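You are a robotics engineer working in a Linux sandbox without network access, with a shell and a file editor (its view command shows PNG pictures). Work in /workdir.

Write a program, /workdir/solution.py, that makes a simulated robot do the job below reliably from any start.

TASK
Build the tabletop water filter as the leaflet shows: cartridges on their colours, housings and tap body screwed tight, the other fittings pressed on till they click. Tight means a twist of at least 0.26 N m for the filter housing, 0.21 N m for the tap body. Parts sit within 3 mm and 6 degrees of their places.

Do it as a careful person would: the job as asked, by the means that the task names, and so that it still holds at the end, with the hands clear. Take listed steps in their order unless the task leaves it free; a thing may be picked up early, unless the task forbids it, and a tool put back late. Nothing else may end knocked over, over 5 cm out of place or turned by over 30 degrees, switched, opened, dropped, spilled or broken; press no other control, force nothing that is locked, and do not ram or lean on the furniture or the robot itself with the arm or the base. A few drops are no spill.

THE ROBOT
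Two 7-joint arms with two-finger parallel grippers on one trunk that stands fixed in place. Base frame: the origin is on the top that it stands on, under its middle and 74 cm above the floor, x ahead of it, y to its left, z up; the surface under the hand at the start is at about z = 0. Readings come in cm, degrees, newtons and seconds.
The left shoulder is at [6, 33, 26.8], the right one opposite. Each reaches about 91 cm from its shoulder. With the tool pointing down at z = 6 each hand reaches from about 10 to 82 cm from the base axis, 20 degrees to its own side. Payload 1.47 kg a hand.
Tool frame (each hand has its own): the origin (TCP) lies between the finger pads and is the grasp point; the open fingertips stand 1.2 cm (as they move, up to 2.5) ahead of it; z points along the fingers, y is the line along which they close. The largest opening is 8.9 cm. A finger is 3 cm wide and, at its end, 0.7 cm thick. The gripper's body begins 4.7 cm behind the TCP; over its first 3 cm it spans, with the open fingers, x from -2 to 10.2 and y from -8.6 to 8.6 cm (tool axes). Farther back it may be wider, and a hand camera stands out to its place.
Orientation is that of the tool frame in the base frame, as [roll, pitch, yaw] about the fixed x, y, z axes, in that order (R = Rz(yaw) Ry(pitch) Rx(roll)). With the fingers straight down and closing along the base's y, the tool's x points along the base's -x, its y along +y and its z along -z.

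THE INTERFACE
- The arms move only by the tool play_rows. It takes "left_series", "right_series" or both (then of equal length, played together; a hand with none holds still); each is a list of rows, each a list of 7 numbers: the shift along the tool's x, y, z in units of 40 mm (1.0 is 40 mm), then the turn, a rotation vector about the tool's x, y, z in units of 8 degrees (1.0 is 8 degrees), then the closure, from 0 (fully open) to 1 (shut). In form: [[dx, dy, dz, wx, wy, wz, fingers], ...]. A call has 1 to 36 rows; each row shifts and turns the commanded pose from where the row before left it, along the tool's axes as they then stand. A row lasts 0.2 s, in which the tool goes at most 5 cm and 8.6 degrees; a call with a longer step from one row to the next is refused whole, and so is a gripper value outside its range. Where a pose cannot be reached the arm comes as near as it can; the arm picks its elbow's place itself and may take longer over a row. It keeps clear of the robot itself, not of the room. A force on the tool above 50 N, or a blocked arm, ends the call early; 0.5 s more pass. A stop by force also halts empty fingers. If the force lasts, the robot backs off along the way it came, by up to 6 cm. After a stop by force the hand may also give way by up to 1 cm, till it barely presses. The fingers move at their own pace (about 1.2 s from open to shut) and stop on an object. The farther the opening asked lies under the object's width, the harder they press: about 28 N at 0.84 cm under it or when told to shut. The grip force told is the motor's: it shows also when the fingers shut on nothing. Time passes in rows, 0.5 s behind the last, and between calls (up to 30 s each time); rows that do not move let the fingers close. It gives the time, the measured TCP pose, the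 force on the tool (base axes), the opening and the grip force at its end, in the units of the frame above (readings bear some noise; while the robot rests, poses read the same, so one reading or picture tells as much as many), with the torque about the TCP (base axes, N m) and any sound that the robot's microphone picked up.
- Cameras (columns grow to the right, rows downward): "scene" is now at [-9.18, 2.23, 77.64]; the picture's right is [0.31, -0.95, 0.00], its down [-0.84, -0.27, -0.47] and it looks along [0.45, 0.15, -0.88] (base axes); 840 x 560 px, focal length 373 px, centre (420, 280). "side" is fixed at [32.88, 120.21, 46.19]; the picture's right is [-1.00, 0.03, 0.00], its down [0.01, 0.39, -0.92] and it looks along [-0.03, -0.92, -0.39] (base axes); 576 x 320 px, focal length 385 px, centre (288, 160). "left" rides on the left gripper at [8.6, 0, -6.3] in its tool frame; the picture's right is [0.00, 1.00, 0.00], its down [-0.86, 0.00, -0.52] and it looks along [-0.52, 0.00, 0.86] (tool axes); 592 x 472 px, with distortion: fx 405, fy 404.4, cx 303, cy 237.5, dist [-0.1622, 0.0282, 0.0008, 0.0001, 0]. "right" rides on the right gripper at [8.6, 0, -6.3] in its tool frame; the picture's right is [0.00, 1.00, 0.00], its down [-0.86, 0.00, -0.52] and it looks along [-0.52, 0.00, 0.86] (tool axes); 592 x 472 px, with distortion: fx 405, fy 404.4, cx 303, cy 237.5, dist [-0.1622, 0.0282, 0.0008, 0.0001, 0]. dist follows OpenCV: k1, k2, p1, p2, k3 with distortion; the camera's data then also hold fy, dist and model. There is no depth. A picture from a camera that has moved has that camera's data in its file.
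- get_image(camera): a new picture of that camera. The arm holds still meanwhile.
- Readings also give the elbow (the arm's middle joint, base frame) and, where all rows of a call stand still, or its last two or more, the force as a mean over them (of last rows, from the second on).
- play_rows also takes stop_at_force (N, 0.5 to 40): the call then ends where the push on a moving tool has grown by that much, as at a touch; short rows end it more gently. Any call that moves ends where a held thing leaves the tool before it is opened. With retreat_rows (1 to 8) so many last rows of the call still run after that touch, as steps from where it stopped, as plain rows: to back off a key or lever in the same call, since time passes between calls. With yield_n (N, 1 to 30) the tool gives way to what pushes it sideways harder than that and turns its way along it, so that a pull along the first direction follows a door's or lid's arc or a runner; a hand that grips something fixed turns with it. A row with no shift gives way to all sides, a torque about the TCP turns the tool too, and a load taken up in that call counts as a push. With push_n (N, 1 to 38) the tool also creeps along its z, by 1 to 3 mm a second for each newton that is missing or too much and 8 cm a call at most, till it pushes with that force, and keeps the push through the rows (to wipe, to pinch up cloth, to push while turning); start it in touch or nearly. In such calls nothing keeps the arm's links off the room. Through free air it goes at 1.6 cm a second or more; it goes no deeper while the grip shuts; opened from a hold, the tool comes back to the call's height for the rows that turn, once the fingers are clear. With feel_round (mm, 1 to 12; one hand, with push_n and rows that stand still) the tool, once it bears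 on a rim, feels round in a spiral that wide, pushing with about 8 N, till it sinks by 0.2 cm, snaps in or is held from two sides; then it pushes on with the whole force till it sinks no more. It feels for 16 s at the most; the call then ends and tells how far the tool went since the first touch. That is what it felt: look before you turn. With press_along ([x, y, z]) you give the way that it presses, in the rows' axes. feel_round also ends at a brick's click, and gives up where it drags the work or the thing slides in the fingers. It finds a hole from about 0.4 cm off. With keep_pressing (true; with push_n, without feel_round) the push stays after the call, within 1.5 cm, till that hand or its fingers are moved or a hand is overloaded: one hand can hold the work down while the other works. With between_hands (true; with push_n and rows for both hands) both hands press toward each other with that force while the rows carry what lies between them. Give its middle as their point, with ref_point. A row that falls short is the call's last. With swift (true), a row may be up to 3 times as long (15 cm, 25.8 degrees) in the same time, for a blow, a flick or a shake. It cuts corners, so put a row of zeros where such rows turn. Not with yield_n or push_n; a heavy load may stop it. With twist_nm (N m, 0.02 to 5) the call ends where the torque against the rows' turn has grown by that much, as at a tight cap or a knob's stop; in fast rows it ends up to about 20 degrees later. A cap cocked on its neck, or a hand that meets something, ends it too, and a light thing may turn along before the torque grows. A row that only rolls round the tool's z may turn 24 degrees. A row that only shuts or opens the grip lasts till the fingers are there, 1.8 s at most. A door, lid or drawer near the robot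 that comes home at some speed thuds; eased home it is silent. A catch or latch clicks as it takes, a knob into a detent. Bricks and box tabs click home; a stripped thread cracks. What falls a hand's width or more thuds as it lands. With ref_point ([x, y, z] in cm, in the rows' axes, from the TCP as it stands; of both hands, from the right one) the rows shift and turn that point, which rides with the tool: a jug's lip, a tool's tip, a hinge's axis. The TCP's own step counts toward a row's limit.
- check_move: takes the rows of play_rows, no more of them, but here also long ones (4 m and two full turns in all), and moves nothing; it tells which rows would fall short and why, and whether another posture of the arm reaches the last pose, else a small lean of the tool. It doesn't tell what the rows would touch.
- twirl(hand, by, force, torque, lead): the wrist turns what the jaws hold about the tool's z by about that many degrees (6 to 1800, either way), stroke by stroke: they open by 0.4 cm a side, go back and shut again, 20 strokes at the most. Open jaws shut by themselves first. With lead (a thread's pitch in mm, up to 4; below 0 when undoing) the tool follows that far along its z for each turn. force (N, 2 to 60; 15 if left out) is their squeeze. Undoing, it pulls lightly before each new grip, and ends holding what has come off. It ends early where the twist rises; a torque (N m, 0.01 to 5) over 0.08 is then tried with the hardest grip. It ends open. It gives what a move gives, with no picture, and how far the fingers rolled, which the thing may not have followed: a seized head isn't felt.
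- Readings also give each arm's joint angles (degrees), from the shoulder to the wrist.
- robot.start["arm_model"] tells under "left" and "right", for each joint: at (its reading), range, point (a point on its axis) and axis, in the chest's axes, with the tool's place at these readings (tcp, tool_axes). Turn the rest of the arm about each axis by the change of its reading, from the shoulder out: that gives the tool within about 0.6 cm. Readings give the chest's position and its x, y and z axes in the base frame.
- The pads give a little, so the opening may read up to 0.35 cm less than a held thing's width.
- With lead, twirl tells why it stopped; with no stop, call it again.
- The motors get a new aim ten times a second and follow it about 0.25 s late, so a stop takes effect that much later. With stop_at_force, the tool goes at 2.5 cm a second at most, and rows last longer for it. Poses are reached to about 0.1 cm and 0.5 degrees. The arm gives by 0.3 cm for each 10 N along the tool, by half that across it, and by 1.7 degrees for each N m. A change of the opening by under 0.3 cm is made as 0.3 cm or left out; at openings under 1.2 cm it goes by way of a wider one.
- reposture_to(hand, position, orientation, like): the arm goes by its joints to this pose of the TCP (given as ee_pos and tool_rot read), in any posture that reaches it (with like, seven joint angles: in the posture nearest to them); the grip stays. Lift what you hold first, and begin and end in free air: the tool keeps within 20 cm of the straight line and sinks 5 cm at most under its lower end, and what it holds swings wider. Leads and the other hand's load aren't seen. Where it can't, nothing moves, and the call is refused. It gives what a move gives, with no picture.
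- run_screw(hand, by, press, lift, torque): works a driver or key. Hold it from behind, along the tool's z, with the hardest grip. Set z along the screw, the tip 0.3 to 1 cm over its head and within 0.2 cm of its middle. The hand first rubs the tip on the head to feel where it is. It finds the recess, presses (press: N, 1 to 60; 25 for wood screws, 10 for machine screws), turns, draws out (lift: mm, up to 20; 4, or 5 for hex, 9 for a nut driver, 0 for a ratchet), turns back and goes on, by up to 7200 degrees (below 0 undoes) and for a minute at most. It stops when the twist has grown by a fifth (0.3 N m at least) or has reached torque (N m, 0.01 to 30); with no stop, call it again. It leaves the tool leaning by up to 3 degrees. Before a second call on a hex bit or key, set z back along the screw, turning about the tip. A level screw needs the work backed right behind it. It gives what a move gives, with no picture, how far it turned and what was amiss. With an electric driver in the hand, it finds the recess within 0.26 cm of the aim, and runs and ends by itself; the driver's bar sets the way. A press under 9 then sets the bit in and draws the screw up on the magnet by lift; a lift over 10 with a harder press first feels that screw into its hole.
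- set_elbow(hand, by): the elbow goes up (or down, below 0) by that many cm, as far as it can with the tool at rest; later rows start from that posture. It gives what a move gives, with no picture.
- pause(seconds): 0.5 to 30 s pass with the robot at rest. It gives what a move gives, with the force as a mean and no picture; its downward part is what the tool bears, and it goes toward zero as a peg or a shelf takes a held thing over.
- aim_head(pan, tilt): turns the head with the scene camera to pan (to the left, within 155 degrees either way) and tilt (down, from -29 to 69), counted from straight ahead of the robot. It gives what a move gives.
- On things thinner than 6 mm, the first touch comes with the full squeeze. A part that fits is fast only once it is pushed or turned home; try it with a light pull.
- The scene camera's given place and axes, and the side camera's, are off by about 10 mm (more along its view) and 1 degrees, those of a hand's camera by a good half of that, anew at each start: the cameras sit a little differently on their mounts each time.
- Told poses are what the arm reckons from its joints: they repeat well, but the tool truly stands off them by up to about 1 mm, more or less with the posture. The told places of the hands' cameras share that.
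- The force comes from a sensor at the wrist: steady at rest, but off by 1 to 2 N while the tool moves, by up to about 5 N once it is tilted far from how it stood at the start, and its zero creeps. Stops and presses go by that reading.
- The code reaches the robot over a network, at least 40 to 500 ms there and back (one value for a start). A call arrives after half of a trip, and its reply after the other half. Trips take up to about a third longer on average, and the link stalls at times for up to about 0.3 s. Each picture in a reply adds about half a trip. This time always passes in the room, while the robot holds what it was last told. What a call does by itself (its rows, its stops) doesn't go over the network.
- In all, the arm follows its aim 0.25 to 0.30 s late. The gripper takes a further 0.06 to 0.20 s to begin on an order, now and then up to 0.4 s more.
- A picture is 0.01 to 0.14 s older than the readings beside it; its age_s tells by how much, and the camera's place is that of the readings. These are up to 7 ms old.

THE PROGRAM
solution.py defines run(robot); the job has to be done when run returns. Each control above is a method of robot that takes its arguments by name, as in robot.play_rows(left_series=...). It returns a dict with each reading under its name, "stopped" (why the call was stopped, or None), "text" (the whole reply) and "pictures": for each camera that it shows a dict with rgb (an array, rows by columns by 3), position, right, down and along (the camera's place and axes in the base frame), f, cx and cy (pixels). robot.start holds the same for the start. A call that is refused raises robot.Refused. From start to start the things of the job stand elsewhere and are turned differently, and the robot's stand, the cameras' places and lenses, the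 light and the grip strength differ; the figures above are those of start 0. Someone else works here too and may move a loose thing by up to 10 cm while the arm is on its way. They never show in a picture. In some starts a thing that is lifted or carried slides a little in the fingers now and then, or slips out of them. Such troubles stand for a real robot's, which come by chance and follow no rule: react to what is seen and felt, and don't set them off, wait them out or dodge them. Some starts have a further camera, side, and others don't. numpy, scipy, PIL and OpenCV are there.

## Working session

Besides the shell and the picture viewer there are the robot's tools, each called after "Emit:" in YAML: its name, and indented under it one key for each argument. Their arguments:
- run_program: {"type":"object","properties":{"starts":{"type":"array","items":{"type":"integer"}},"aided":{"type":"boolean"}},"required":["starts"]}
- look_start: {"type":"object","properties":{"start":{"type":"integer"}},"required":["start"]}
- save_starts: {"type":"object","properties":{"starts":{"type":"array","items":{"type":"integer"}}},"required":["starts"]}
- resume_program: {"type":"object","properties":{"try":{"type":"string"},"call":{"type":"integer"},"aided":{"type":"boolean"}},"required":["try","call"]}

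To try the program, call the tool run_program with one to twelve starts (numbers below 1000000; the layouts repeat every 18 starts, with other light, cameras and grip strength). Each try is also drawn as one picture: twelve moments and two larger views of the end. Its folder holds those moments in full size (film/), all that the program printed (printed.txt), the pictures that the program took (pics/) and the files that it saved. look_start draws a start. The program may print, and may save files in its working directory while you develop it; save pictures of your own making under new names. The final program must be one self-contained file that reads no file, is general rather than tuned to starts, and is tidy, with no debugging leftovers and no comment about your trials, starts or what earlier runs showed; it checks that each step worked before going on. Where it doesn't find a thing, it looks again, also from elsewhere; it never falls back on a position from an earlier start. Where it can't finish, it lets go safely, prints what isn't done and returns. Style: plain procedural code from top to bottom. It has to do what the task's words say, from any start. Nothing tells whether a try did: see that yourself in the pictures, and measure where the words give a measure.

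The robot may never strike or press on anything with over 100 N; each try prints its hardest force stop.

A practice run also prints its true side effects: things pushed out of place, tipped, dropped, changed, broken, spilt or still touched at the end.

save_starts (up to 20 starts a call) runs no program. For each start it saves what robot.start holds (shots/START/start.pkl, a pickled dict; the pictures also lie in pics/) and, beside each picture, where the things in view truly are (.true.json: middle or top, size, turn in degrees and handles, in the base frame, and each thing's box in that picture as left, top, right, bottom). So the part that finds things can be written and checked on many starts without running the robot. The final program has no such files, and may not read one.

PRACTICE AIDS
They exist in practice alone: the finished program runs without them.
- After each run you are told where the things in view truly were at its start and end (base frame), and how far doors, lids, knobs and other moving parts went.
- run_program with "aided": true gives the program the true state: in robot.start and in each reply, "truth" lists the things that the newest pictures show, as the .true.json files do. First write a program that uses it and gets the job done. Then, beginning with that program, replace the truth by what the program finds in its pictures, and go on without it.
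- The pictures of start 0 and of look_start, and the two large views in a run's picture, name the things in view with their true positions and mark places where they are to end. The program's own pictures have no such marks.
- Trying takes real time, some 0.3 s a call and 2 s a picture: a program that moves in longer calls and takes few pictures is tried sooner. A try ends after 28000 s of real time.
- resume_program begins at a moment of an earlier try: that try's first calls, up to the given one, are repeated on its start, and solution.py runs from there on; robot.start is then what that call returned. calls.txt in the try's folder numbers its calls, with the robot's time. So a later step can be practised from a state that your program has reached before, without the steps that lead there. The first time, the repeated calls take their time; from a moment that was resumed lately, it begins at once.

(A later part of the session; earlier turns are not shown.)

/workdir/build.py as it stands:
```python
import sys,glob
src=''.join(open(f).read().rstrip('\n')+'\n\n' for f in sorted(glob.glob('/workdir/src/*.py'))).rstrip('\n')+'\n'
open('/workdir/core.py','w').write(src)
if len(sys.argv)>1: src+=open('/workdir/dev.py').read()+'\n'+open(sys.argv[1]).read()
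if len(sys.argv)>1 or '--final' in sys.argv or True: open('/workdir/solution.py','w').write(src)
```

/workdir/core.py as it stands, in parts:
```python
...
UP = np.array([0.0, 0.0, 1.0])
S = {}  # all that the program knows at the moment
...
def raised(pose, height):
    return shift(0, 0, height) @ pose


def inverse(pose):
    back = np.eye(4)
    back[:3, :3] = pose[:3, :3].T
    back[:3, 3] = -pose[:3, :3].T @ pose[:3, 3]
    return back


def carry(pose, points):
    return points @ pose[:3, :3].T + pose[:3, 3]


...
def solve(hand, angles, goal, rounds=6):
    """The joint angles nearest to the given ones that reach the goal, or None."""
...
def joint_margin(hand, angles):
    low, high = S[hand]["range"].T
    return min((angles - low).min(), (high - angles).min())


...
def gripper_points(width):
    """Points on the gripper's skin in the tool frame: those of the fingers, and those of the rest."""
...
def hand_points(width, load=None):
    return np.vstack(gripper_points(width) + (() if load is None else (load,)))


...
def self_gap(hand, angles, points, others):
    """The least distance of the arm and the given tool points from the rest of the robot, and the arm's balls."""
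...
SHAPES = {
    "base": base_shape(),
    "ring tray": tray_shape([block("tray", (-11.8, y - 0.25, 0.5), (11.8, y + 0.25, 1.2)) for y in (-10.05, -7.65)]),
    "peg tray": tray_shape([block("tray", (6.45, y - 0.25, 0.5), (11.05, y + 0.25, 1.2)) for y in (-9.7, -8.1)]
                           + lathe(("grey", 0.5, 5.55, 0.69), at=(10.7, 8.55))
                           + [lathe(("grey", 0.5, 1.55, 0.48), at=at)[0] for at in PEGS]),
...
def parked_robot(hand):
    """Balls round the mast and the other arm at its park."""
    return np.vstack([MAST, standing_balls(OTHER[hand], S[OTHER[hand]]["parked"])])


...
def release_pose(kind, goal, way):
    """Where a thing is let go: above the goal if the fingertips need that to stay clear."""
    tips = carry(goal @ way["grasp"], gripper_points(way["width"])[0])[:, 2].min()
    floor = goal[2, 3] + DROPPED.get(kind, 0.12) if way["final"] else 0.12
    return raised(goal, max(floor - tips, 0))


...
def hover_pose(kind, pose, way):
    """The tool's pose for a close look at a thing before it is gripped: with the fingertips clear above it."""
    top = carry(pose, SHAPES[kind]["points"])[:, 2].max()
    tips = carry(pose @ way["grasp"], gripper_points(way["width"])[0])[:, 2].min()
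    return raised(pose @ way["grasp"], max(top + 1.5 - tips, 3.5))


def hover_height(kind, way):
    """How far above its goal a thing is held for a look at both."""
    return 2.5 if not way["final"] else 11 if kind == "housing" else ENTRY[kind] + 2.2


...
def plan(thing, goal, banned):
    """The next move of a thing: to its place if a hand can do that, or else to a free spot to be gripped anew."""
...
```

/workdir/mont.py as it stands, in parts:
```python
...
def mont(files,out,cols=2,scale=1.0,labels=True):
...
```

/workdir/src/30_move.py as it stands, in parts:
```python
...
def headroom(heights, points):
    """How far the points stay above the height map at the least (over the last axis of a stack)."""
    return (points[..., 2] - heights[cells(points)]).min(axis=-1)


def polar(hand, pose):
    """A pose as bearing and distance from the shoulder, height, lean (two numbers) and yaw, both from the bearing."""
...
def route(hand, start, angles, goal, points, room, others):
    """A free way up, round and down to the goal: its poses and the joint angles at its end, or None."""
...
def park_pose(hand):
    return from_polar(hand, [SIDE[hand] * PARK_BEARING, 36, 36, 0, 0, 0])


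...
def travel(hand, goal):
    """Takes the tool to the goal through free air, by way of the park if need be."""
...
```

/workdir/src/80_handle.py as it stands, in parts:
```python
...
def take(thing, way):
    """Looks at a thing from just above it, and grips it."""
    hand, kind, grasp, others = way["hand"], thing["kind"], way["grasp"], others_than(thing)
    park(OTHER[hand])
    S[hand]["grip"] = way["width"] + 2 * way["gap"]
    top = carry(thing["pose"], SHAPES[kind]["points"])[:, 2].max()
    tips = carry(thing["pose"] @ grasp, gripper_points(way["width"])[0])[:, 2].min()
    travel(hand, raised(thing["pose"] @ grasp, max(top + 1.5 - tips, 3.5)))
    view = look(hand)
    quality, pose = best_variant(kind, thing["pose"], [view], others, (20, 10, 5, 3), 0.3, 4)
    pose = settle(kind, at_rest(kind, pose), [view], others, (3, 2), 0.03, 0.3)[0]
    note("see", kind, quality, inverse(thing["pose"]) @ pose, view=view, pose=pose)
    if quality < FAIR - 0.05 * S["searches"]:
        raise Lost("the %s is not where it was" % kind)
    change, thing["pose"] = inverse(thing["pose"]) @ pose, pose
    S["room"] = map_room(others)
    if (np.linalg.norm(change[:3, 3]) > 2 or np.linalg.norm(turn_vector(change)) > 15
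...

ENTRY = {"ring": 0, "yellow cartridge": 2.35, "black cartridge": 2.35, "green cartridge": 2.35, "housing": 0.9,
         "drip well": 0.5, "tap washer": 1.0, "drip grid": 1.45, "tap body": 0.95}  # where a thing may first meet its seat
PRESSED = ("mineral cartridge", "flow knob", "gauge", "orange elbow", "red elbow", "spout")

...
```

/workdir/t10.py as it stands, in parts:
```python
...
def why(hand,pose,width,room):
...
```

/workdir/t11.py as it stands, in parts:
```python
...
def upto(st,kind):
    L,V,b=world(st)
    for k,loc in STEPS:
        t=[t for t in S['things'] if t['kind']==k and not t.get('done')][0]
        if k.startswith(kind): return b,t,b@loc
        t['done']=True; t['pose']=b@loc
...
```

View /workdir/start0/pics/000_scene.png

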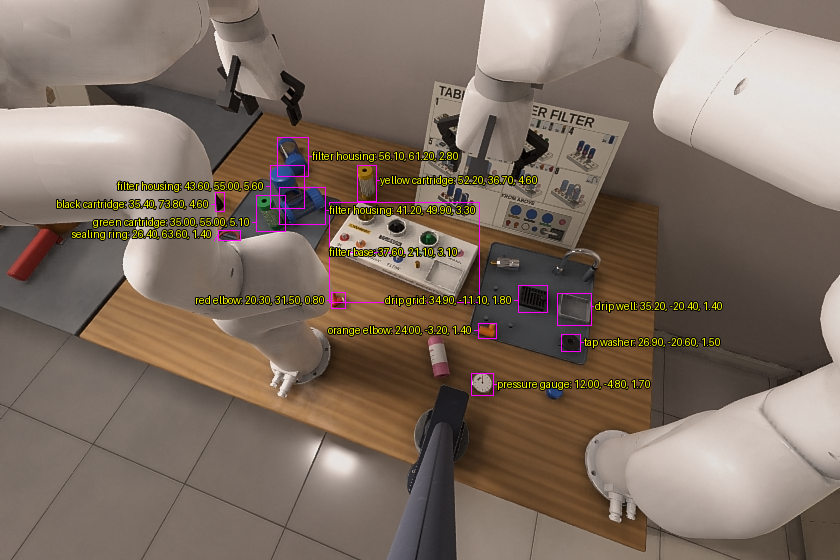

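```bash
cd /workdir; cat cl.sh; cat x/e1.py | tail -3; . ./cl.sh; cl runs/008_start14/notes.txt 200 | head -90
```

```text
cl () 
{ 
    sed -E 's/ \| (left|right) joints allow[^/]*//; s/the force on the tool changed by as much as was asked.*/FORCE/; s/ (left|right) joints allow[^/]*//' $1 | cut -c1-${2:-200}
}
    for f in (8,13,18,24,30):
        lower(hand,raised(tool(hand),-(f*.03+.4)),f,2); note('press',f,tool(hand)[2,3]-aim[2,3],S['heard'],said(),force(hand))
        if S['heard']: break
38 109 things [base ring  peg t spout housi housi housi green yello miner ring ring ring red e orang flow  gauge drip  black tap w tap b drip ]
38 109 PLAN ring left True 15.0 15.0 0.80 0.80 [25.2 39.5 1.20]
40 137 see ring 0.73 [-0.15 -0.11 0.01 -0.05 -0.04 3.40]
41 141 down ring -0.32 [0.16 -0.07 0.29 -0.08 -0.03 -0.12] None
42 143 grip ring 0.48 26.1
44 148 held ring 0.65 [-0.02 0.16 -0.02 2.70 7.91 1.40] | 0.66 [-0.01 0.15 -0.05 2.57 8.06 0.77]
44 148 base base 0.58 [-0.05 0.01 0.05 0.01 0 0]
46 151 held ring 0.71 [0.05 0 -0.01 0.60 0.07 1.25] | 0.72 [0.05 0 -0.01 0.60 0.10 1.27]
46 151 base base 0.54 [0.02 -0.03 0.02 0 0 0.03]
47 155 touch ring 0.05 [-0.03 -0.04]
50 158 base base 0.59 [0.01 0.03 -0.02 0.01 0 -0.01]
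50 158 after ring 0.40 [0 -0.01 0.58 -2.34 5.52 -1.33] true [0 -0.12 -0.20 14.0 -175.0]
50 158 PLAN flow knob left True 15.0 15.0 2.80 0.80 [10.5 -19.8 0.01]
53 177 TROUBLE the left hand did not get there: None left hand out of reach, approached as far as the arm can: row 9 (row 9: the arm would meet the other arm; short by 3.4 cm and 0.0 degrees) /
54 179 PLAN flow knob left True 15.0 15.0 2.80 0.80 [10.5 -19.8 0.01]
56 182 see flow knob 0.49 [0.02 0.11 -0.01 0.01 0.06 0.89]
57 186 down flow knob 0.06 [-0.01 0.02 -0.06 -0.06 -0.16 0] None
58 188 grip flow knob 2.81 28.1
60 191 held flow knob 0.48 [-0.10 0 0.13 -0.11 -1.29 -0.56] | 0.50 [-0.24 0 0.22 -0.15 -0.59 -0.80]
60 191 base base 0.62 [-0.04 0 -0.06 -0.01 0.02 -0.03]
61 195 touch flow knob 1.09 [-0.02 0.04]/ stopped in row 9 (left hand): FORCE
62 200 feel/ the left tool went since the first touch: [-0.16, 0.4, -0.77] / heard: snap / stops so far: 1, the hardest at 50 N / stopped in row 3 (left hand): the force on the tool passed its limit a
64 202 felt flow knob -0.78 [-0.19 0.43]
65 204 press 8 -0.78 snap/ stops so far: 1, the hardest at 50 N / stopped in row 5 (left hand): FORCE
68 208 base base 0.60 [-0.36 0.75 0 -0.01 0.01 0.28]
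68 208 after flow knob 0.58 [-0.06 0.05 -0.13 0.03 1.04 0.25] true None
68 208 PLAN orange elbow left False 30.5 60.0 2.80 0.80 [22.4 -21.8 0.90]
70 215 see orange elbow 0.59 [0 0.10 -0.08 -1.42 1.52 -2.15]
71 219 down orange elbow 0.01 [-0.01 -0.03 -0.01 0.18 -0.17 0.12] None
72 221 grip orange elbow 2.81 28.6
75 231 held orange elbow 0.55 [-0.01 0.01 -0.01 0.67 0.15 -1.73] | 0.56 [-0.02 0.02 0 0.99 0.01 -1.78]
76 235 set orange elbow -0.09
78 238 PLAN orange elbow right True 0 0.05 1.80 0.80 [42.3 -11.8 0.01]
82 255 see orange elbow 0.62 [0.04 0 -0.03 -0.12 -0.01 1.89]
83 259 down orange elbow 0 [0.10 -0.03 0 -0.39 -0.08 -0.28] None
84 261 grip orange elbow 1.79 28.3
86 268 held orange elbow 0.39 [-0.07 -0.01 -0.01 0.17 -1.01 -0.96] | 0.39 [-0.13 -0.01 0.02 0.22 0.16 0.10]
86 268 base base 0.70 [-0.04 -0.13 -0.04 0 0.01 0.05]
87 271 touch orange elbow 1.20 [0.05 -0.06]/ stops so far: 1, the hardest at 50 N / stopped in row 9 (right hand): FORCE
88 278 feel/ the right tool went since the first touch: [0.02, -0.11, 0.02] / stops so far: 1, the hardest at 50 N / stopped in row 3 (right hand): it sank and bears again, or is held from two sides; 
90 281 felt orange elbow 0.15 [0.02 -0.12]
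91 284 press 8 0.15 / stops so far: 1, the hardest at 50 N / stopped in row 5 (right hand): FORCE
92 286 press 13 0.15 / stops so far: 1, the hardest at 50 N / stopped in row 6 (right hand): FORCE
93 288 press 18 0.03 snap/ heard: snap / stops so far: 1, the hardest at 50 N / stopped in row 7 (right hand): FORCE
96 292 base base 0.71 [-0.03 0.03 -0.01 0 0 0]
96 292 after orange elbow 0.49 [-0.01 -0.04 -0.03 -0.29 -0.11 -0.91] true [0.33 -0.39 -0.10 0 33.0]
96 292 ERROR red elbow Trouble('no hand finds a way to take it') / stops so far: 1, the hardest at 50 N
96 292 PLAN gauge left True 0 0.05 4.00 0.80 [29.3 -28.5 0.51]
101 317 see gauge 0.58 [-0.04 0.11 0.02 0.12 0.06 -1.01]
102 321 down gauge 0 [0.01 -0.01 0 0.02 0.03 -0.13] None
103 324 grip gauge 3.96 27.2
105 327 held gauge 0.44 [-0.04 -0.01 0.08 -0.30 -2.63 0.01] | 0.47 [-0.26 -0.02 0.25 -0.75 -3.83 -0.47]
105 327 base base 0.61 [-0.04 0.12 0.07 0 0 -0.10]
106 331 touch gauge 1.17 [0.05 0.07]/ stops so far: 1, the hardest at 50 N / stopped in row 10 (left hand): FORCE
107 334 feel/ the left tool went since the first touch: [0.0, 0.08, -1.09] / stops so far: 1, the hardest at 50 N / stopped in row 3 (left hand): it sank and bears again, or is held from two sides; th
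109 338 felt gauge 0.08 [0.02 0.05]
110 340 press 8 0.08 / stops so far: 1, the hardest at 50 N / stopped in row 5 (left hand): FORCE
111 342 press 13 0.07 / stops so far: 1, the hardest at 50 N / stopped in row 6 (left hand): FORCE
112 344 press 18 0.05 / stops so far: 1, the hardest at 50 N / stopped in row 7 (left hand): FORCE
113 347 press 24 0.05 / stops so far: 1, the hardest at 50 N / stopped in row 8 (left hand): FORCE
114 350 press 30 -0.35 snap/ heard: snap / stops so far: 1, the hardest at 50 N [-2.30 8.60 24.4]
116 354 TROUBLE the left hand did not get there: None/ stops so far: 1, the hardest at 50 N
117 356 PLAN gauge right True 0 0.06 4.00 0.80 [26.3 -5.32 3.76]
121 368 see gauge 0.54 [-0.05 0.15 0.03 4.34 1.61 3.54]
122 372 down gauge 0.01 [0.05 0.04 -0.01 -0.11 -0.27 0.30] None
123 374 grip gauge 4.00 28.2
125 376 held gauge 0.50 [0.05 -0.04 0.07 0.10 -4.02 0.13] | 0.51 [-0.03 -0.01 0.17 -0.34 -4.16 -0.63]
125 376 base base 0.12 [0.32 -0.23 0 0 0 -0.53]
126 379 touch gauge 3.96 [0.13 0.09]/ heard: pop / stops so far: 1, the hardest at 50 N / stopped in row 3 (right hand): FORCE
127 396 feel/ the right tool went since the first touch: [0.07, -0.26, 7.44] / stops so far: 1, the hardest at 50 N [-0.20 0.20 0.10]
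129 404 felt gauge 1.41 [0.11 -0.25]
129 404 TROUBLE the gauge does not go onto its seat/ stops so far: 1, the hardest at 50 N / stopped in row 27 (right hand): FORCE
132 408 held gauge 0.41 [-0.07 0.03 0.13 -0.49 -5.27 -0.60] | 0.43 [-0.13 0.04 0.19 -0.90 -5.63 -1.63]
134 410 held gauge 0.40 [-0.05 0.01 0.06 -0.37 -0.15 -0.99] | 0.42 [-0.08 0.01 0.10 -0.74 -0.22 -1.77]
135 414 set gauge -0.02
137 418 PLAN gauge right True 0 0.06 4.00 0.80 [42.3 -11.7 0.01]
139 420 see gauge 0.43 [0.43 -0.46 0.06 -2.99 -3.87 -0.12]
140 424 down gauge 0.09 [0.11 -0.02 -0.09 0.08 0.02 0.11] None
141 426 grip gauge 4.00 26.9
143 430 held gauge 0.39 [0.16 0 -0.02 -0.55 6.98 0.81] | 0.40 [0.20 0.01 -0.06 -0.65 7.48 1.26]
143 430 base base 0.64 [0.73 -0.61 -0.05 0 0 0.89]
145 432 held gauge 0.33 [0.02 -0.01 -0.03 -0.23 -0.17 0.48] | 0.34 [-0.04 0.01 0.07 0.88 -2.21 -1.09]
145 432 base base 0.64 [-0.01 -0.02 0 0 0 -0.02]
146 436 touch gauge 1.39 [0.06 0]/ stops so far: 1, the hardest at 50 N / stopped in row 9 (right hand): FORCE
147 455 feel/ the right tool went since the first touch: [-0.05, 0.15, -0.06] / stops so far: 1, the hardest at 50 N [2.20 -17.0 15.0]
149 458 felt gauge 0.24 [0.06 0.17]
150 460 press 8 0.24 / stops so far: 1, the hardest at 50 N / stopped in row 5 (right hand): FORCE
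151 462 press 13 0.24 / stops so far: 1, the hardest at 50 N / stopped in row 6 (right hand): FORCE
152 465 press 18 0.11 snap/ heard: snap / stops so far: 1, the hardest at 50 N / stopped in row 7 (right hand): FORCE
155 468 base base 0.68 [-0.02 0.01 0 0 0 0.02]
```

```bash
cd /workdir; . ./cl.sh; for s in 12 13; do cl runs/008_start$s/notes.txt 150 | grep -i "ring" ; done; ls runs/008_start12/o runs/008_start13/o | head -60
```

```text
36 88 things [base ring  peg t spout housi housi housi green yello miner ring ring ring red e orang flow  gauge drip  black tap w tap b drip ]
36 88 PLAN ring left True 30.0 30.1 0.80 0.80 [26.7 62.9 1.20]
38 103 see ring 0.81 [-0.09 0.07 0.05 0.17 0.05 -1.21]
39 106 down ring -0.24 [0.01 -0.05 0.27 -0.07 -0.15 -0.11] None
40 107 grip ring 0.36 25.6
42 111 held ring 0.34 [0.33 -0.05 -0.01 0.12 1.85 1.46] | 0.80 [0.58 -0.23 -0.30 -1.48 0.84 2.12]
44 113 held ring 0.82 [0.04 0.01 -0.02 -0.66 -0.04 -0.87] | 0.82 [0.05 0.02 -0.04 -0.69 -0.03 -0.84]
45 115 touch ring -0.08 [0.05 0.04]
48 118 after ring 0.44 [-0.05 -0.04 0.06 1.59 0.47 -3.28] true [-0.03 -0.12 -0.10 0 -94.0]
48 118 PLAN ring left True 0 0.05 0.80 0.80 [26.7 54.3 1.20]
50 122 see ring 0.72 [-0.18 -0.19 0.01 -0.05 -0.05 0.52]
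51 126 down ring -0.07 [0.05 -0.04 0.07 -0.14 -0.14 0.07] stopped in row 11 (left hand): FORCE
52 127 grip ring 0.79 28.2
54 131 held ring 0.70 [-0.08 0.02 -0.07 0.44 0.44 -0.72] | 0.46 [-0.31 -0.07 0.51 -1.01 8.49 -1.95]
55 134 touch ring 0.03 [0.06 0.02]
58 136 after ring 0.70 [0.01 -0.02 0.85 1.37 6.61 -2.11] true [-0.02 -0.05 -0.30 13.0 -36.0]
58 136 PLAN ring left True 0 0.06 0.80 0.80 [26.7 45.7 1.20]
60 141 see ring 0.74 [-0.14 -0.16 0.01 -0.05 -0.02 -1.11]
61 144 down ring -0.08 [0.02 -0.05 0.08 0.24 -0.14 0] None
62 145 grip ring 0.83 28.0
64 148 held ring 0.72 [-0.09 -0.04 -0.06 -1.28 -0.12 0.14] | 0.46 [-0.22 0.06 0.51 -1.89 7.82 2.41]
65 151 touch ring 0 [0.02 -0.02]
68 153 after ring 0.47 [0.05 0.07 0.07 -0.66 0.90 3.99] true [0.05 0.02 -0.10 0 -50.0]
36 87 things [base ring  peg t housi housi housi green yello miner ring ring ring flow  gauge drip  black]
runs/008_start12/o:
0038_see.jpg
0042_held.jpg
0044_held.jpg
0048_after.jpg
0050_see.jpg
0054_held.jpg
0058_after.jpg
0060_see.jpg
0064_held.jpg
0068_after.jpg
0070_see.jpg
0074_held.jpg
0078_after.jpg

runs/008_start13/o:
0080_see.jpg
0084_held.jpg
0089_see.jpg
0093_held.jpg
0104_after.jpg
0108_see.jpg
0112_base.jpg
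0112_held.jpg
0121_after.jpg
0164_see.jpg
0168_see.jpg
0172_see.jpg
0176_see.jpg
0180_held.jpg
0193_see.jpg
0201_see.jpg
```

```bash
cd /workdir; cat mont.py; python3 -c "
from mont import mont
d='runs/008_start12/o/'
mont([d+x for x in ('0044_held.jpg','0048_after.jpg','0054_held.jpg','0058_after.jpg')],'v/a.png',2,1)"
```

```text
import sys, cv2, numpy as np
def mont(files,out,cols=2,scale=1.0,labels=True):
    ims=[cv2.imread(f) if isinstance(f,str) else f for f in files]
    ims=[cv2.resize(i,None,fx=scale,fy=scale,interpolation=cv2.INTER_AREA if scale<1 else cv2.INTER_CUBIC) for i in ims]
    h=max(i.shape[0] for i in ims); w=max(i.shape[1] for i in ims)
    rows=(len(ims)+cols-1)//cols
    M=np.zeros((rows*h,cols*w,3),np.uint8)
    for k,i in enumerate(ims):
        r,c=divmod(k,cols); M[r*h:r*h+i.shape[0],c*w:c*w+i.shape[1]]=i
        if labels and isinstance(files[k],str): cv2.putText(M,files[k][-32:],(c*w+3,r*h+12),0,0.4,(0,255,255),1)
    cv2.imwrite(out,M)
if __name__=='__main__':
    mont(sys.argv[4:],sys.argv[1],int(sys.argv[2]),float(sys.argv[3]))
```

View /workdir/v/a.png

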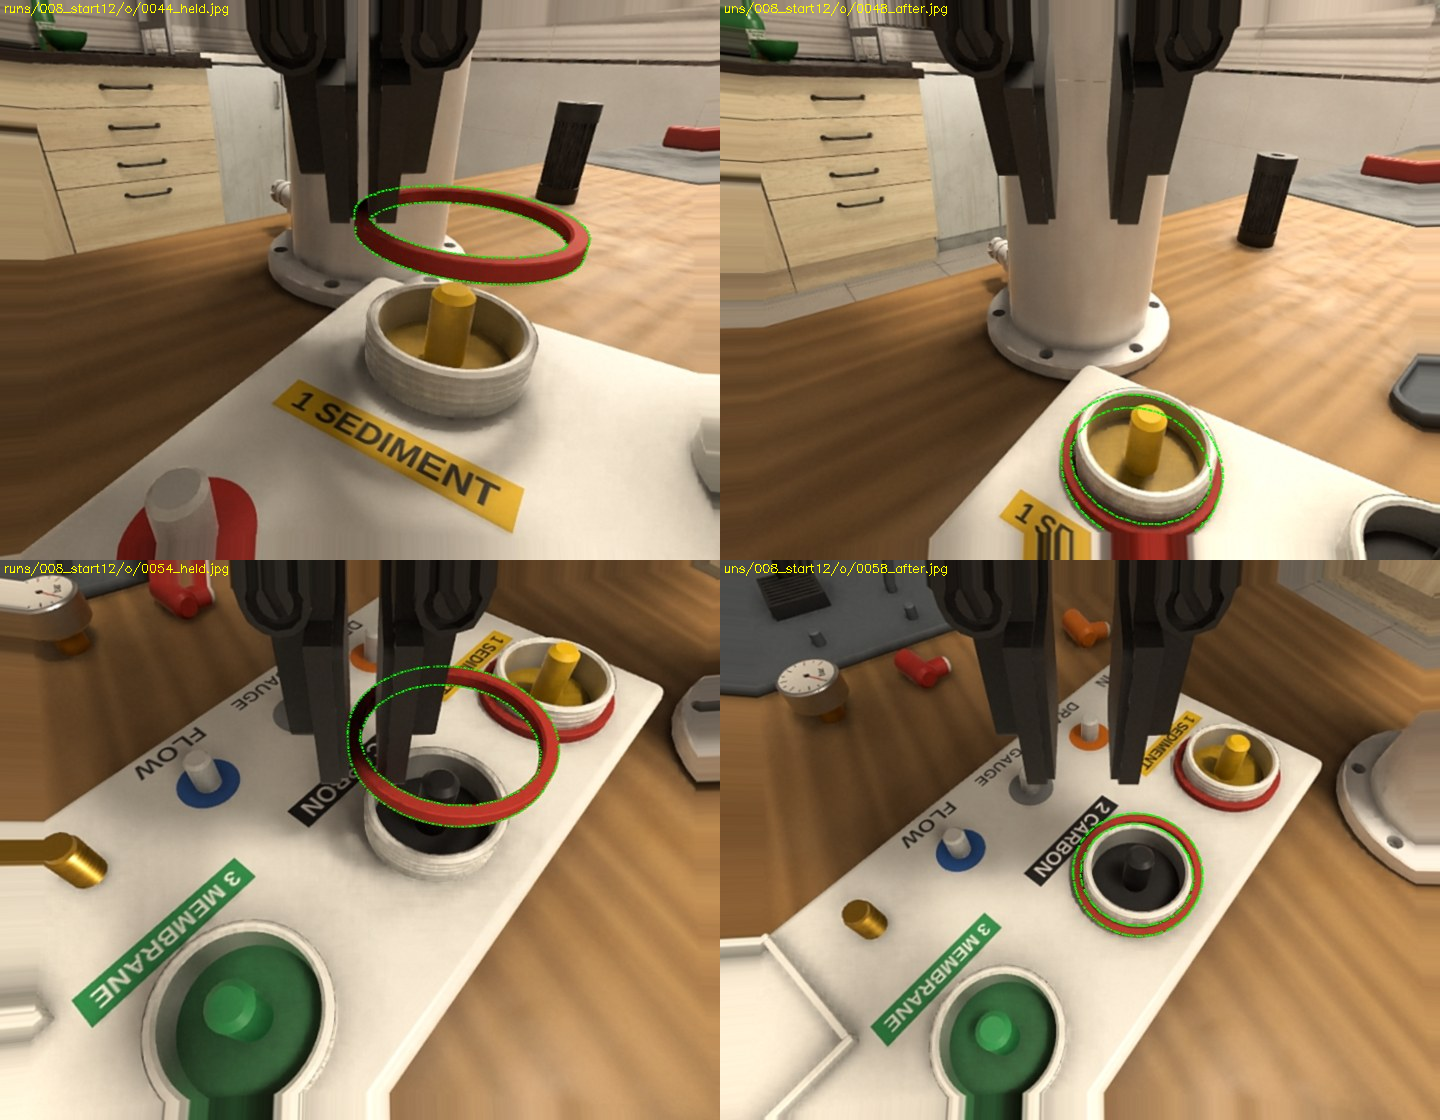

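```bash
cd /workdir; python3 - <<'E'
s=open('src/80_handle.py').read()
a=s.index('ENTRY = {"ring": 0'); b=s.index('PRESSED = (')
s=s[:a]+s[b:]
s=s.replace('''    top = carry(thing["pose"], SHAPES[kind]["points"])[:, 2].max()
    tips = carry(thing["pose"] @ grasp, gripper_points(way["width"])[0])[:, 2].min()
    travel(hand, raised(thing["pose"] @ grasp, max(top + 1.5 - tips, 3.5)))
''','''    travel(hand, hover_pose(kind, thing["pose"], way))
''')
open('src/80_handle.py','w').write(s)
E
python3 build.py; (python3 t10.py 0 1 2 3 4 5 6 7 > v/p1.txt 2>&1 &) ; python3 t10.py 8 9 10 11 12 13 14 > v/p2.txt 2>&1; sleep 20; cat v/p1.txt v/p2.txt
```

```text
0 |rin l |rin l |rin l |yel l |bla l |gre l |hou l31/60 l |hou l55/35 l |hou l |tap r |dri l |min l45/45 l |dri r15/15 |tap r10/10 r30/60 l@-70 |flo FAIL(finds )[26s] |ora r31/60 r |red r16/16 l31/60 l30/30[5s] |gau r |spo r 48s
1 |rin r15/15 |rin l15/15 |rin r15/15 |yel r |bla r |gre l |hou l30/60 l |hou l |hou l |tap r |dri r15/15 |min r55/35 l |dri r15/15 |tap r@-80 |flo r30/30@-130 |ora l45/45 r |red l14/14 r46/45 r[10s] |gau r |spo r 21s
2 |rin r |rin l |rin l |yel l |bla l |gre l |hou l20/70 l |hou l |hou l |tap r |dri r |min l30/60 l |dri r15/15 |tap r@-90 |flo r30/30@40 |ora FAIL(finds ) |red r4/4 l21/70 r15/15 |gau r15/15 |spo r 21s
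3 |rin r |rin r |rin r |yel l |bla l |gre r |hou l31/60 r |hou r |hou r |tap r |dri r15/15 |min r46/45 r |dri r15/15 |tap r30/60 l@-80 |flo r30/30@40 |ora r4/4 l21/70 r15/15 |red r4/4 l45/45 r |gau l30/30 |spo r 26s
4 |rin r15/15 |rin r15/15 |rin r15/15 |yel l |bla l |gre l |hou l22/70 l |hou l |hou l |tap r |dri r |min r20/20 l30/60 r |dri r15/15 |tap r@-100 |flo l30/30@50 |ora l4/4 l31/60 r |red l26/26 r46/45 r |gau r15/15 |spo r 21s
5 |rin l30/30 |rin r15/15 l[7s] |rin r |yel l |bla l |gre r |hou l30/60 l |hou l |hou l |tap r15/15 |dri r |min r30/60 r |dri r15/15 |tap r l46/45 l@-80 |flo l30/30@40 |ora r36/36 l45/45 r15/15[5s] |red r4/4 l45/45 r15/15[8s] |gau l15/15 |spo r 33s
6 |rin r15/15 |rin r |rin r15/15 |yel l |bla l |gre l |hou l30/60 l |hou l |hou l |tap r15/15 |dri r |min r45/45 r |dri r15/15 |tap r@-90 |flo l30/30@40 |ora FAIL(finds ) |red FAIL(finds ) |gau l |spo r 15s
7 |rin l |rin l |rin r |yel l |bla l |gre l |hou l30/60 l |hou l |hou l |tap l |dri r30/30 r |min r45/45 r |dri r15/15 |tap l l45/45 l@-80 |flo l r30/30@40[5s] |ora r4/4 l21/70 r15/15 |red r21/21 r45/45 r15/15[24s] |gau r15/15 |spo r 49s
8 |rin l |rin r |rin r |yel l |bla l |gre l |hou l l45/45 l |hou l |hou l |tap r |dri r |min r22/22! r31/60 r[16s] |dri r15/15 |tap r10/10 r30/60 r@-100[6s] |flo r30/30@80 |ora r21/21 l21/70 r15/15 |red r45/45 r |gau l |spo r 35s
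9 |rin l |rin l30/30 |rin r15/15 |yel l |bla l |gre l |hou l31/60 l |hou l |hou l |tap l30/30 |dri r30/30 r |min l l20/70 l[6s] |dri r15/15 |tap r30/60 r@-90 |flo r30/30@50 |ora l4/4 l45/45 r30/30[5s] |red r6/6 l21/70 l15/15 |gau l l |spo r 29s
10 |rin r |rin r |rin l15/15 |yel l |bla l |gre l |hou l45/45 l |hou r41/60 l |hou l |tap r15/15 |dri l |min r30/60 r |dri r15/15 |tap r r30/60 l@-80[10s] |flo r30/30@-140 |ora r16/16 l31/60 r |red l36/36 l30/60 r |gau l15/15 |spo r 27s
11 |rin l |rin l |rin r |yel r15/15 |bla l |gre l |hou l36/60 l |hou l |hou l |tap r |dri r |min r30/60 r |dri r15/15 |tap l l30/60 r@-100 |flo r30/30@40 |ora r4/4 l30/60 r |red r16/16 r31/60 l15/15 |gau l30/30 |spo r 21s
12 |rin l30/30 |rin l |rin l |yel l15/15 |bla l |gre l |hou FAIL(reache) |hou l |hou l |tap l |dri l |min l |dri l15/15 |tap l30/60 l@-80 |flo r30/30@50 |ora r21/70 r |red r6/6 r45/45 r |gau l |spo l 14s
13 |rin l15/15 |rin l |rin l |yel l15/15 |bla l |gre l |hou FAIL(reache) |hou l |hou l |tap l |dri r |min l45/45 l |dri l15/15 |tap l@-80 |flo r30/30@40 |ora l14/14 r45/45 r30/30 |red r4/4 r45/45 r30/30[60s] |gau r |spo r 75s
14 |rin l15/15 |rin l15/15 |rin r |yel l |bla l |gre l |hou l30/60 r |hou l |hou l |tap r |dri r |min r20/70 r |dri r15/15 |tap r45/45 l@-80 |flo l30/30@40 |ora l30/60 r15/15 |red FAIL(finds ) |gau l |spo r 19s
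```

```bash
cd /workdir; python3 t11.py 3:ora 4:ora 9:ora 2:ora 6:ora 6:red 14:red 12:hou 0:flo 2>&1 | cut -c1-260
```

```text
== 3:ora at [ 44.4 -32.8   0.8] axis [-0.44  0.9   0.  ] goal [ 29. -11.] -92
 ends [('r', 0, 1.8, 3.3), ('l', 0, 1.8, 3.4), ('r', 15, 1.8, 7.3), ('l', 15, 1.8, 7.5), ('r', 15, 1.8, 8.0), ('l', 15, 1.8, 8.7), ('r', 15, 1.8, 9.9), ('l', 15, 1.8, 10.0), ('l', 30, 1.8, 10.8)]
  end tilt 0 free [-90]
  end tilt 15 free [-90, 90]
  end tilt -15 free [-90]
  above 4 free 0 reach []
  aside 24 free 0 reach []
  level 324 free 34 reach [(('r', 21), 2), (('r', 4), 1), (('r', 14), 1), (('r', 6), 1)]
== 4:ora at [ 20.7 -20.2   0.8] axis [-0.69 -0.73 -0.  ] goal [30.  1.] -90
 ends [('l', 0, 1.8, 3.3), ('r', 0, 1.8, 3.3), ('l', 15, 1.8, 7.4), ('r', 15, 1.8, 7.4), ('l', 15, 1.8, 8.3), ('r', 15, 1.8, 8.4), ('l', 15, 1.8, 9.9), ('r', 15, 1.8, 9.9), ('l', 30, 1.8, 10.4)]
  end tilt 0 free [-90]
  end tilt 15 free [-90, 90]
  end tilt -15 free [-90]
  above 4 free 0 reach []
  aside 24 free 8 reach []
     ['[ 86.  65.   5.  53. -31. 100. 139.] m36 gap-7.8 head7.8', '[104. -75. -25. 218.  77. -50. -49.] m-37 gap-7.9 head7.8']
  level 344 free 94 reach [(('l', 6), 3), (('l', 4), 2), (('l', 34), 2), (('l', 14), 2), (('l', 26), 2)]
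== 9:ora at [ 16.8 -10.5   0.8] axis [ 0.4  -0.92 -0.  ] goal [25. 16.] -90
 ends [('r', 0, 1.8, 3.3), ('l', 0, 1.8, 4.2), ('r', 15, 1.8, 7.5), ('r', 15, 1.8, 8.9), ('r', 15, 1.8, 9.8), ('l', 15, 1.8, 9.9), ('r', 15, 1.8, 10.5), ('r', 30, 1.8, 11.1), ('r', 30, 1.8, 11.7)]
  end tilt 0 free [-90]
  end tilt 15 free [-90, 90]
  end tilt -15 free [-90]
  above 4 free 0 reach []
  aside 24 free 8 reach [(('l', 31), 1)]
  level 344 free 83 reach [(('l', 4), 2), (('r', 6), 2), (('l', 14), 2), (('l', 34), 2), (('r', 21), 2)]
== 2:ora at [ 31.9 -22.6   1.1] axis [-1.   -0.09  0.  ] goal [28. 13.] -90
 ends [('l', 0, 1.8, 3.3), ('r', 0, 1.8, 3.4), ('r', 15, 1.8, 7.5), ('l', 15, 1.8, 8.1), ('l', 15, 1.8, 8.6), ('r', 15, 1.8, 8.8), ('r', 15, 1.8, 9.9), ('l', 15, 1.8, 10.0), ('r', 30, 1.8, 10.9)]
  end tilt 0 free [-90]
  end tilt 15 free [-90, 90]
  end tilt -15 free [-90]
  above 4 free 0 reach []
  aside 24 free 0 reach []
  level 324 free 53 reach [(('l', 9), 2), (('r', 9), 2), (('r', 31), 2), (('l', 21), 2)]
== 6:ora at [  2.6 -41.3   0.8] axis [ 0.73 -0.68  0.  ] goal [24.  8.] -90
 ends [('l', 0, 1.8, 3.1), ('r', 0, 1.8, 3.2), ('l', 15, 1.8, 7.2), ('r', 15, 1.8, 7.4), ('l', 15, 1.8, 8.1), ('r', 15, 1.8, 8.6), ('l', 15, 1.8, 9.7), ('r', 15, 1.8, 9.7), ('r', 30, 1.8, 10.8)]
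  end tilt 0 free [-90]
  end tilt 15 free [-90, 90]
  end tilt -15 free [-90]
  above 4 free 0 reach []
  aside 24 free 4 reach []
     ['noIK d76', '[-97. -10.  38. 172. -13.  59. 175.] m0 gap0.2 head9.3']
  level 344 free 86 reach [(('r', 34), 1)]
== 6:red at [ 24.  -24.2   1.1] axis [-0.85 -0.52 -0.  ] goal [24. 13.] -90
 ends [('l', 0, 1.8, 5.1), ('r', 0, 1.8, 5.3), ('r', 15, 1.8, 9.4), ('r', 15, 1.8, 10.8), ('l', 15, 1.8, 11.5), ('l', 15, 1.8, 11.7), ('r', 15, 1.8, 11.8), ('l', 15, 1.8, 12.2), ('r', 30, 1.8, 13.0)]
  end tilt 0 free [-90]
  end tilt 15 free [-90, 90]
  end tilt -15 free [-90]
  above 4 free 0 reach []
  aside 24 free 0 reach []
  level 324 free 12 reach [(('l', 19), 2), (('l', 11), 1)]
== 14:red at [ 44.  -24.1   1.1] axis [-0.94 -0.35  0.  ] goal [ 19. -11.] 34
 ends [('l', 0, 1.8, 4.2), ('l', 0, 1.8, 5.2), ('r', 0, 1.8, 5.9), ('r', 0, 1.8, 6.9), ('l', 15, 1.8, 8.8), ('l', 15, 1.8, 9.8), ('l', 15, 1.8, 9.9), ('l', 15, 1.8, 10.9), ('r', 15, 1.8, 11.3)]
  end tilt 0 free [-90]
  end tilt 15 free [-90, 90]
  end tilt -15 free [-90]
  above 4 free 0 reach []
  aside 24 free 0 reach []
  level 324 free 68 reach [(('r', 9), 2), (('l', 19), 2), (('l', 9), 2), (('r', 39), 2), (('r', 21), 2)]
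== 12:hou at [22.8 73.   2.8] axis [-0.59  0.8   0.  ] goal [18. 26.] 20
 ends []
  end tilt 0 free [-170, -160, -150, -140, -130, -120, -110, -100, -90, -80, -70, -60, -50, -40, -30, -20, -10, 0, 10, 20, 30, 40, 50, 60, 70, 80, 90, 100, 110, 120, 130, 140, 150, 160, 170, 180]
       ['[ 31. -81.   0. 181.   0.  80.  51.] m-0 gap1.5 head11.0', '[78. 30.  0. 92. -0. 58. 58.] m88 gap-2.6 head11.0']
       ['[ 31. -81.   0. 181.   0.  80. -69.] m-0 gap1.5 head11.0', '[ 78.  30.   0.  92.  -0.  58. 178.] m-3 gap-2.6 head11.0']
       ['[ 31. -81.   0. 180.   0.  81. 171.] m1 gap-0.6 head12.0', '[ 78.  29.   0.  92.  -0.  59. -62.] m89 gap-2.6 head12.0']
  end tilt 15 free [-170, -160, -150, -140, -130, -120, -110, -100, -90, -80, -70, -60, -50, -40, -30, -20, -10, 0, 10, 20, 30, 40, 50, 60, 70, 80, 90, 100, 110, 120, 130, 140, 150, 160, 170, 180]
       ['[  45. -100.   14.  186.    0.   88.   64.] m-5 gap-0.9 head10.8', '[ 79.  25.   3. 101. -20.  48.  74.] m80 gap-2.8 head10.8']
       ['[ 18. -89. -15. 183.   0.  83. -82.] m-2 gap0.5 head10.8', '[ 78.  43.   0.  68.  -1.  84. 178.] m-3 gap-4.5 head10.8']
       ['[ 32. -55.   2. 170.  -0.  80. 173.] m2 gap0.5 head11.8', '[ 77.  25.  -3. 100.  20.  51. -78.] m81 gap0.5 head11.8']
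  end tilt -15 free [-170, -160, -150, -140, -130, -120, -110, -100, -90, -80, -70, -60, -50, -40, -30, -20, -10, 0, 10, 20, 30, 40, 50, 60, 70, 80, 90, 100, 110, 120, 130, 140, 150, 160, 170, 180]
       ['[ 26. -61. -10. 174.   2.  78.  42.] m7 gap4.6 head10.8', '[76. 37. -3. 80. 15. 73. 48.] m81 gap1.1 head10.8']
       ['[ 38. -67.  12. 177.  -1.  78. -57.] m4 gap3.5 head10.8', '[ 78.  21.  -0. 110.   1.  34. 177.] m-2 gap2.5 head10.8']
       ['[  27. -119.   -3.  188.   -0.   96.  168.] m-7 gap-2.3 head11.2', '[ 80.  36.   4.  80. -15.  73. -51.] m82 gap-8.4 head11.8']
== 0:flo at [ 15.6 -19.2   1.1] axis [0. 0. 1.] goal [34. 21.] -96
 ends [('r', 30, 2.8, 17.9), ('r', 30, 2.8, 18.8), ('r', 30, 2.8, 19.7), ('r', 30, 2.8, 20.7)]
  end tilt 0 free []
  end tilt 15 free []
  end tilt -15 free []
  above 360 free 360 reach [(('l', 30), 15), (('l', 0), 11), (('r', 30), 9), (('l', 15), 1)]
  aside 144 free 124 reach [(('l', 35), 16), (('r', 35), 7)]
```

```bash
cd /workdir; cat > t16.py <<'E'
from t11 import *
def hr(kind,pose,way,room):
    hand, at, others = way["hand"], pose @ way["grasp"], parked_robot(way["hand"])
    points, end = hand_points(way["width"] + 2 * way["gap"]), release_pose(kind, way["goal"], way) @ way["grasp"]
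    hp=hover_pose(kind, pose, way)
    a = route(hand, park_pose(hand), S[hand]["parked"], hp, points, room, others)
    load = hand_points(way["width"], carry(inverse(way["grasp"]), SHAPES[kind]["points"][::3]))
    b = a and route(hand, at, solve(hand, a[1], at, 12), raised(end, hover_height(kind, way)), load, room, others)
    c = b and route(hand, raised(end, 7), solve(hand, b[1], raised(end, 7), 12), park_pose(hand), points, room, others)
    print('  route',hand,way['final'],bool(a),bool(b),bool(c),'at',at[:3,3].round(0),polar(hand,at).round(),'end',end[:3,3].round(0),polar(hand,end).round(), '' if a else why(hand,hp,way['width'],room)+why(hand,raised(hp,12),way['width'],room), why(hand,raised(end,14),way['width'],room) if a and not b else '')
    return c
core.has_route=hr
for a in sys.argv[1:]:
    st,kind=a.split(':'); b,t,goal=upto(int(st),kind); print('==',a)
    try: plan(t,goal,[])
    except Trouble as e: print(e)
E
python3 t16.py 2:ora 6:ora 6:red 14:red 0:flo 2>&1 | cut -c1-250 | awk '/^==/{n=0} {n++; if(n<8)print}'
```

```text
== 2:ora
no hand finds a way to take it
== 6:ora
  route left True True True False at [42.  2.  4.] [-40.  48.   4.   0.  -0.  30.] end [24.  8.  8.] [ -54.   31.    8.    0.   -0. -126.]  
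  route right True True True False at [42.  2.  4.] [ 44.  51.   4.   0.  -0. -54.] end [24.  8.  8.] [ 66.  45.   8.  -0.  -0. 114.]  
  route right True True True True at [43.  2.  5.] [ 44.  51.   5.  24.  18. 126.] end [24.  8.  8.] [ 67.  45.   8. -28. -12. -67.]  
  route left False True True False at [44.  4.  3.] [-38.  48.   3. -22.  21.  34.] end [43.  5.  3.] [-37.  47.   3. -53. -28. -63.]  
  route left True True True True at [40. 12.  4.] [-31.  40.   4.   0.  -0.  21.] end [24.  8.  8.] [ -54.   31.    8.    0.   -0. -126.]  
  route left False True True False at [44.  4.  3.] [-38.  48.   3. -22.  21.  34.] end [41. 15.  3.] [-28.  40.   3. -57. -18. -72.]  
== 6:red
no hand finds a way to take it
== 14:red
no hand finds a way to take it
== 0:flo
  route right True True False False at [ 16. -19.   4.] [55. 17.  4. -2. 30.  3.] end [33. 21.  8.] [ 63.  60.   8. -28. -11. 111.]  [ 65.  22.   9.  94. -38.  63. -83.] m87 gap2.2 head26.6
  route right True True False False at [ 16. -19.   4.] [ 55.  17.   4.  13.  27. -26.] end [33. 21.  8.] [ 63.  60.   8. -28. -11. 111.]  [ 65.  22.   9.  94. -38.  63. -83.] m87 gap2.2 head26.6
  route right True True False False at [ 16. -19.   4.] [ 56.  17.   4. -16.  25.  33.] end [33. 21.  8.] [ 63.  60.   8. -28. -11. 111.]  [ 65.  22.   9.  94. -38.  63. -83.] m87 gap2.2 head26.6
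  route right True True False False at [ 16. -19.   4.] [ 54.  17.   4.  25.  17. -55.] end [33. 21.  8.] [ 63.  60.   8. -28. -11. 111.]  [ 65.  22.   9.  94. -38.  63. -83.] m87 gap2.2 head26.6
  route right True True False False at [ 15. -19.   4.] [ 57.  17.   4. -27.  14.  62.] end [33. 21.  8.] [ 63.  60.   8. -28. -11. 111.]  [ 65.  22.   9.  94. -38.  63. -83.] m87 gap2.2 head26.6
  route right True True False False at [ 16. -19.   4.] [ 54.  17.   4.  21.  21. 135.] end [33. 21.  7.] [  63.   61.    7.  -26.   15. -119.]  [ 70.  49.   6.  49. -27. 102. 130.] m45 gap2.4 head24.7
```

```bash
cd /workdir; cat >> t16.py <<'E'
E
cat > t17.py <<'E'
from t11 import *
def follow2(hand, angles, poses, points, others, heights):
    for k,pose in enumerate(poses):
        a = solve(hand, angles, pose)
        if a is None: LOG.append('%d/%d noIK %s %s'%(k,len(poses),polar(hand,pose).round(),angles.round())); return None
        angles=a
        if joint_margin(hand, angles) < 6: LOG.append('%d/%d lim %s %s'%(k,len(poses),polar(hand,pose).round(),angles.round())); return None
        apart, balls = self_gap(hand, angles, points, others)
        hd=headroom(heights, balls[12:, :3] - balls[12:, 3:] * UP)
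        if apart < 1 or hd < 0.5: LOG.append('%d/%d gap %.1f head %.1f %s %s'%(k,len(poses),apart,hd,polar(hand,pose).round(),angles.round())); return None
    return angles
LOG=[]; core.follow=follow2
r0=core.route; N=[0]
def route2(*a):
    LOG.clear(); r=r0(*a)
    if r is None and N[0]<3: N[0]+=1; print(' FAIL',a[0],polar(a[0],a[1]).round(),'->',polar(a[0],a[3]).round(),a[2] if a[2] is None else a[2].round()); [print('     ',l) for l in LOG[:5]]
    return r
core.route=route2
for a in sys.argv[1:]:
    N[0]=0; st,kind=a.split(':'); b,t,goal=upto(int(st),kind); print('==',a)
    try: plan(t,goal,[])
    except Trouble as e: print(e)
E
python3 t17.py 6:ora 0:flo 2>&1 | cut -c1-250
```

```text
== 6:ora
 FAIL left [ -54.   31.   15.    0.   -0. -126.] -> [115.  36.  36.   0.  -0.  -0.] [-57.  60. 117. 151. -53.  76. -82.]
      29/38 lim [ 78.  35.  31.   0.  -0. -27.] [-170.   64.  129.  123.  -46.  104.   19.]
      30/38 lim [ 83.  42.  32.   0.  -0. -24.] [-170.   50.  118.  111.  -43.   96.   13.]
      28/38 lim [ 74.  28.  31.   0.  -0. -31.] [-171.   73.  138.  133.  -42.  109.   22.]
      33/42 lim [ 88.  35.  41.   0.  -0. -20.] [-169.   60.  135.  105.  -44.  117.   27.]
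      32/41 lim [ 88.  45.  39.   0.  -0. -20.] [-173.   32.  110.   94.  -30.   97.    4.]
 FAIL right [ 66.  45.  15.  -0.  -0. 114.] -> [-115.   36.   36.    0.   -0.    0.] [-14.  55.  96. 124. -57.  76. -73.]
      31/38 lim [-86.  37.  33.  -0.  -0.  18.] [-173.   61.  126.  117.  -47.  104.   26.]
      31/38 lim [-86.  43.  33.  -0.  -0.  18.] [-174.   42.  114.  108.  -37.   92.   13.]
      30/38 lim [-81.  32.  32.  -0.  -0.  22.] [-169.   71.  134.  125.  -47.  110.   31.]
      35/42 lim [-95.  37.  42.  -0.  -0.  12.] [-172.   59.  133.   99.  -46.  120.   35.]
      8/105 noIK [ 66.  45.  60.  -0.  -0. 114.] [ 35.  31.  83.  34. -44. 133. -96.]
 FAIL left [-37.  47.  10. -53. -28. -63.] -> [115.  36.  36.   0.  -0.  -0.] [-65.  80.  76. 138. -36.  28. -69.]
      16/28 lim [ 54.  40.  26. -21. -11. -25.] [-172.   47.  119.  136.  -24.   58.   -9.]
      17/30 lim [ 54.  39.  27. -25.  -7. -32.] [-169.   52.  118.  132.  -23.   66.  -14.]
      22/31 lim [ 72.  48.  29. -15.  -8. -18.] [-170.   29.  104.  115.  -15.   64.   -7.]
      22/31 lim [ 75.  47.  30. -16.  -5. -21.] [-171.   33.  105.  111.  -18.   71.   -7.]
      13/28 lim [ 37.  32.  23. -27. -14. -32.] [-174.   64.  126.  155.  -25.   58.  -18.]
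no hand finds a way to take it
== 0:flo
 FAIL right [55. 17.  4. -2. 30.  3.] -> [ 63.  60.  11. -28. -11. 111.] [-19. -43.  85. 159.  41.  71. -38.]
      16/20 gap -0.1 head 22.1 [ 63.  58.  17. -26.  -8. 104.] [ -57.  -37.  119.  105.    6.   50. -101.]
      15/22 gap 0.4 head 29.3 [ 67.  53.  20. -25.  -3.  92.] [-44. -32. 109. 108.   6.  59. -92.]
      17/22 gap 0.0 head 22.4 [ 62.  55.  17. -24.  -5.  96.] [-53. -36. 114. 107.  10.  53. -98.]
      8/39 gap 0.9 head 23.6 [ 57.  28.  17.  -5.  25. -29.] [-25. -55.  72. 136.  35.  93.  -9.]
      16/24 gap 0.7 head 30.4 [ 66.  52.  21. -23.  -0.  85.] [-41. -32. 105. 108.   9.  63. -89.]
 FAIL right [ 55.  17.   4.  13.  27. -26.] -> [ 63.  60.  11. -28. -11. 111.] [-30. -45.  83. 160.  49.  77. -25.]
      19/24 gap -0.2 head 22.5 [ 62.  56.  17. -24.  -7.  96.] [-53. -37. 113. 107.  12.  52. -99.]
      8/34 gap 0.3 head 24.2 [ 56.  26.  17.   5.  19. -72.] [-29. -66.  66. 141.  45. 101.  21.]
      17/26 gap 0.8 head 28.3 [ 65.  50.  19. -20.  -1.  78.] [-38. -33. 101. 114.  14.  59. -85.]
      8/36 gap 0.4 head 24.2 [ 57.  26.  17.   4.  20. -73.] [-28. -67.  66. 141.  45. 102.  21.]
      20/26 gap 0.6 head 17.5 [ 61.  54.  17. -22.  -4.  90.] [-52. -36. 111. 108.  14.  54. -95.]
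 FAIL right [ 56.  17.   4. -16.  25.  33.] -> [ 63.  60.  11. -28. -11. 111.] [ -4. -46.  84. 162.  38.  65. -52.]
      12/16 gap 0.1 head 22.0 [ 63.  57.  17. -27.  -7. 104.] [ -55.  -36.  117.  107.    5.   51. -100.]
      11/18 gap 0.8 head 29.2 [ 66.  51.  20. -27.  -2.  92.] [-39. -31. 105. 111.   4.  59. -91.]
      12/18 gap 0.7 head 26.0 [ 64.  50.  17. -24.  -0.  87.] [-42. -34. 106. 115.  10.  56. -90.]
      11/20 gap 0.7 head 29.3 [ 67.  45.  20. -23.   5.  76.] [-27. -32.  93. 117.  10.  66. -82.]
      10/18 gap 0.5 head 16.1 [ 60.  53.  17. -23.   6.  75.] [-59. -37. 115. 101.  12.  68. -80.]
no hand finds a way to take it
```

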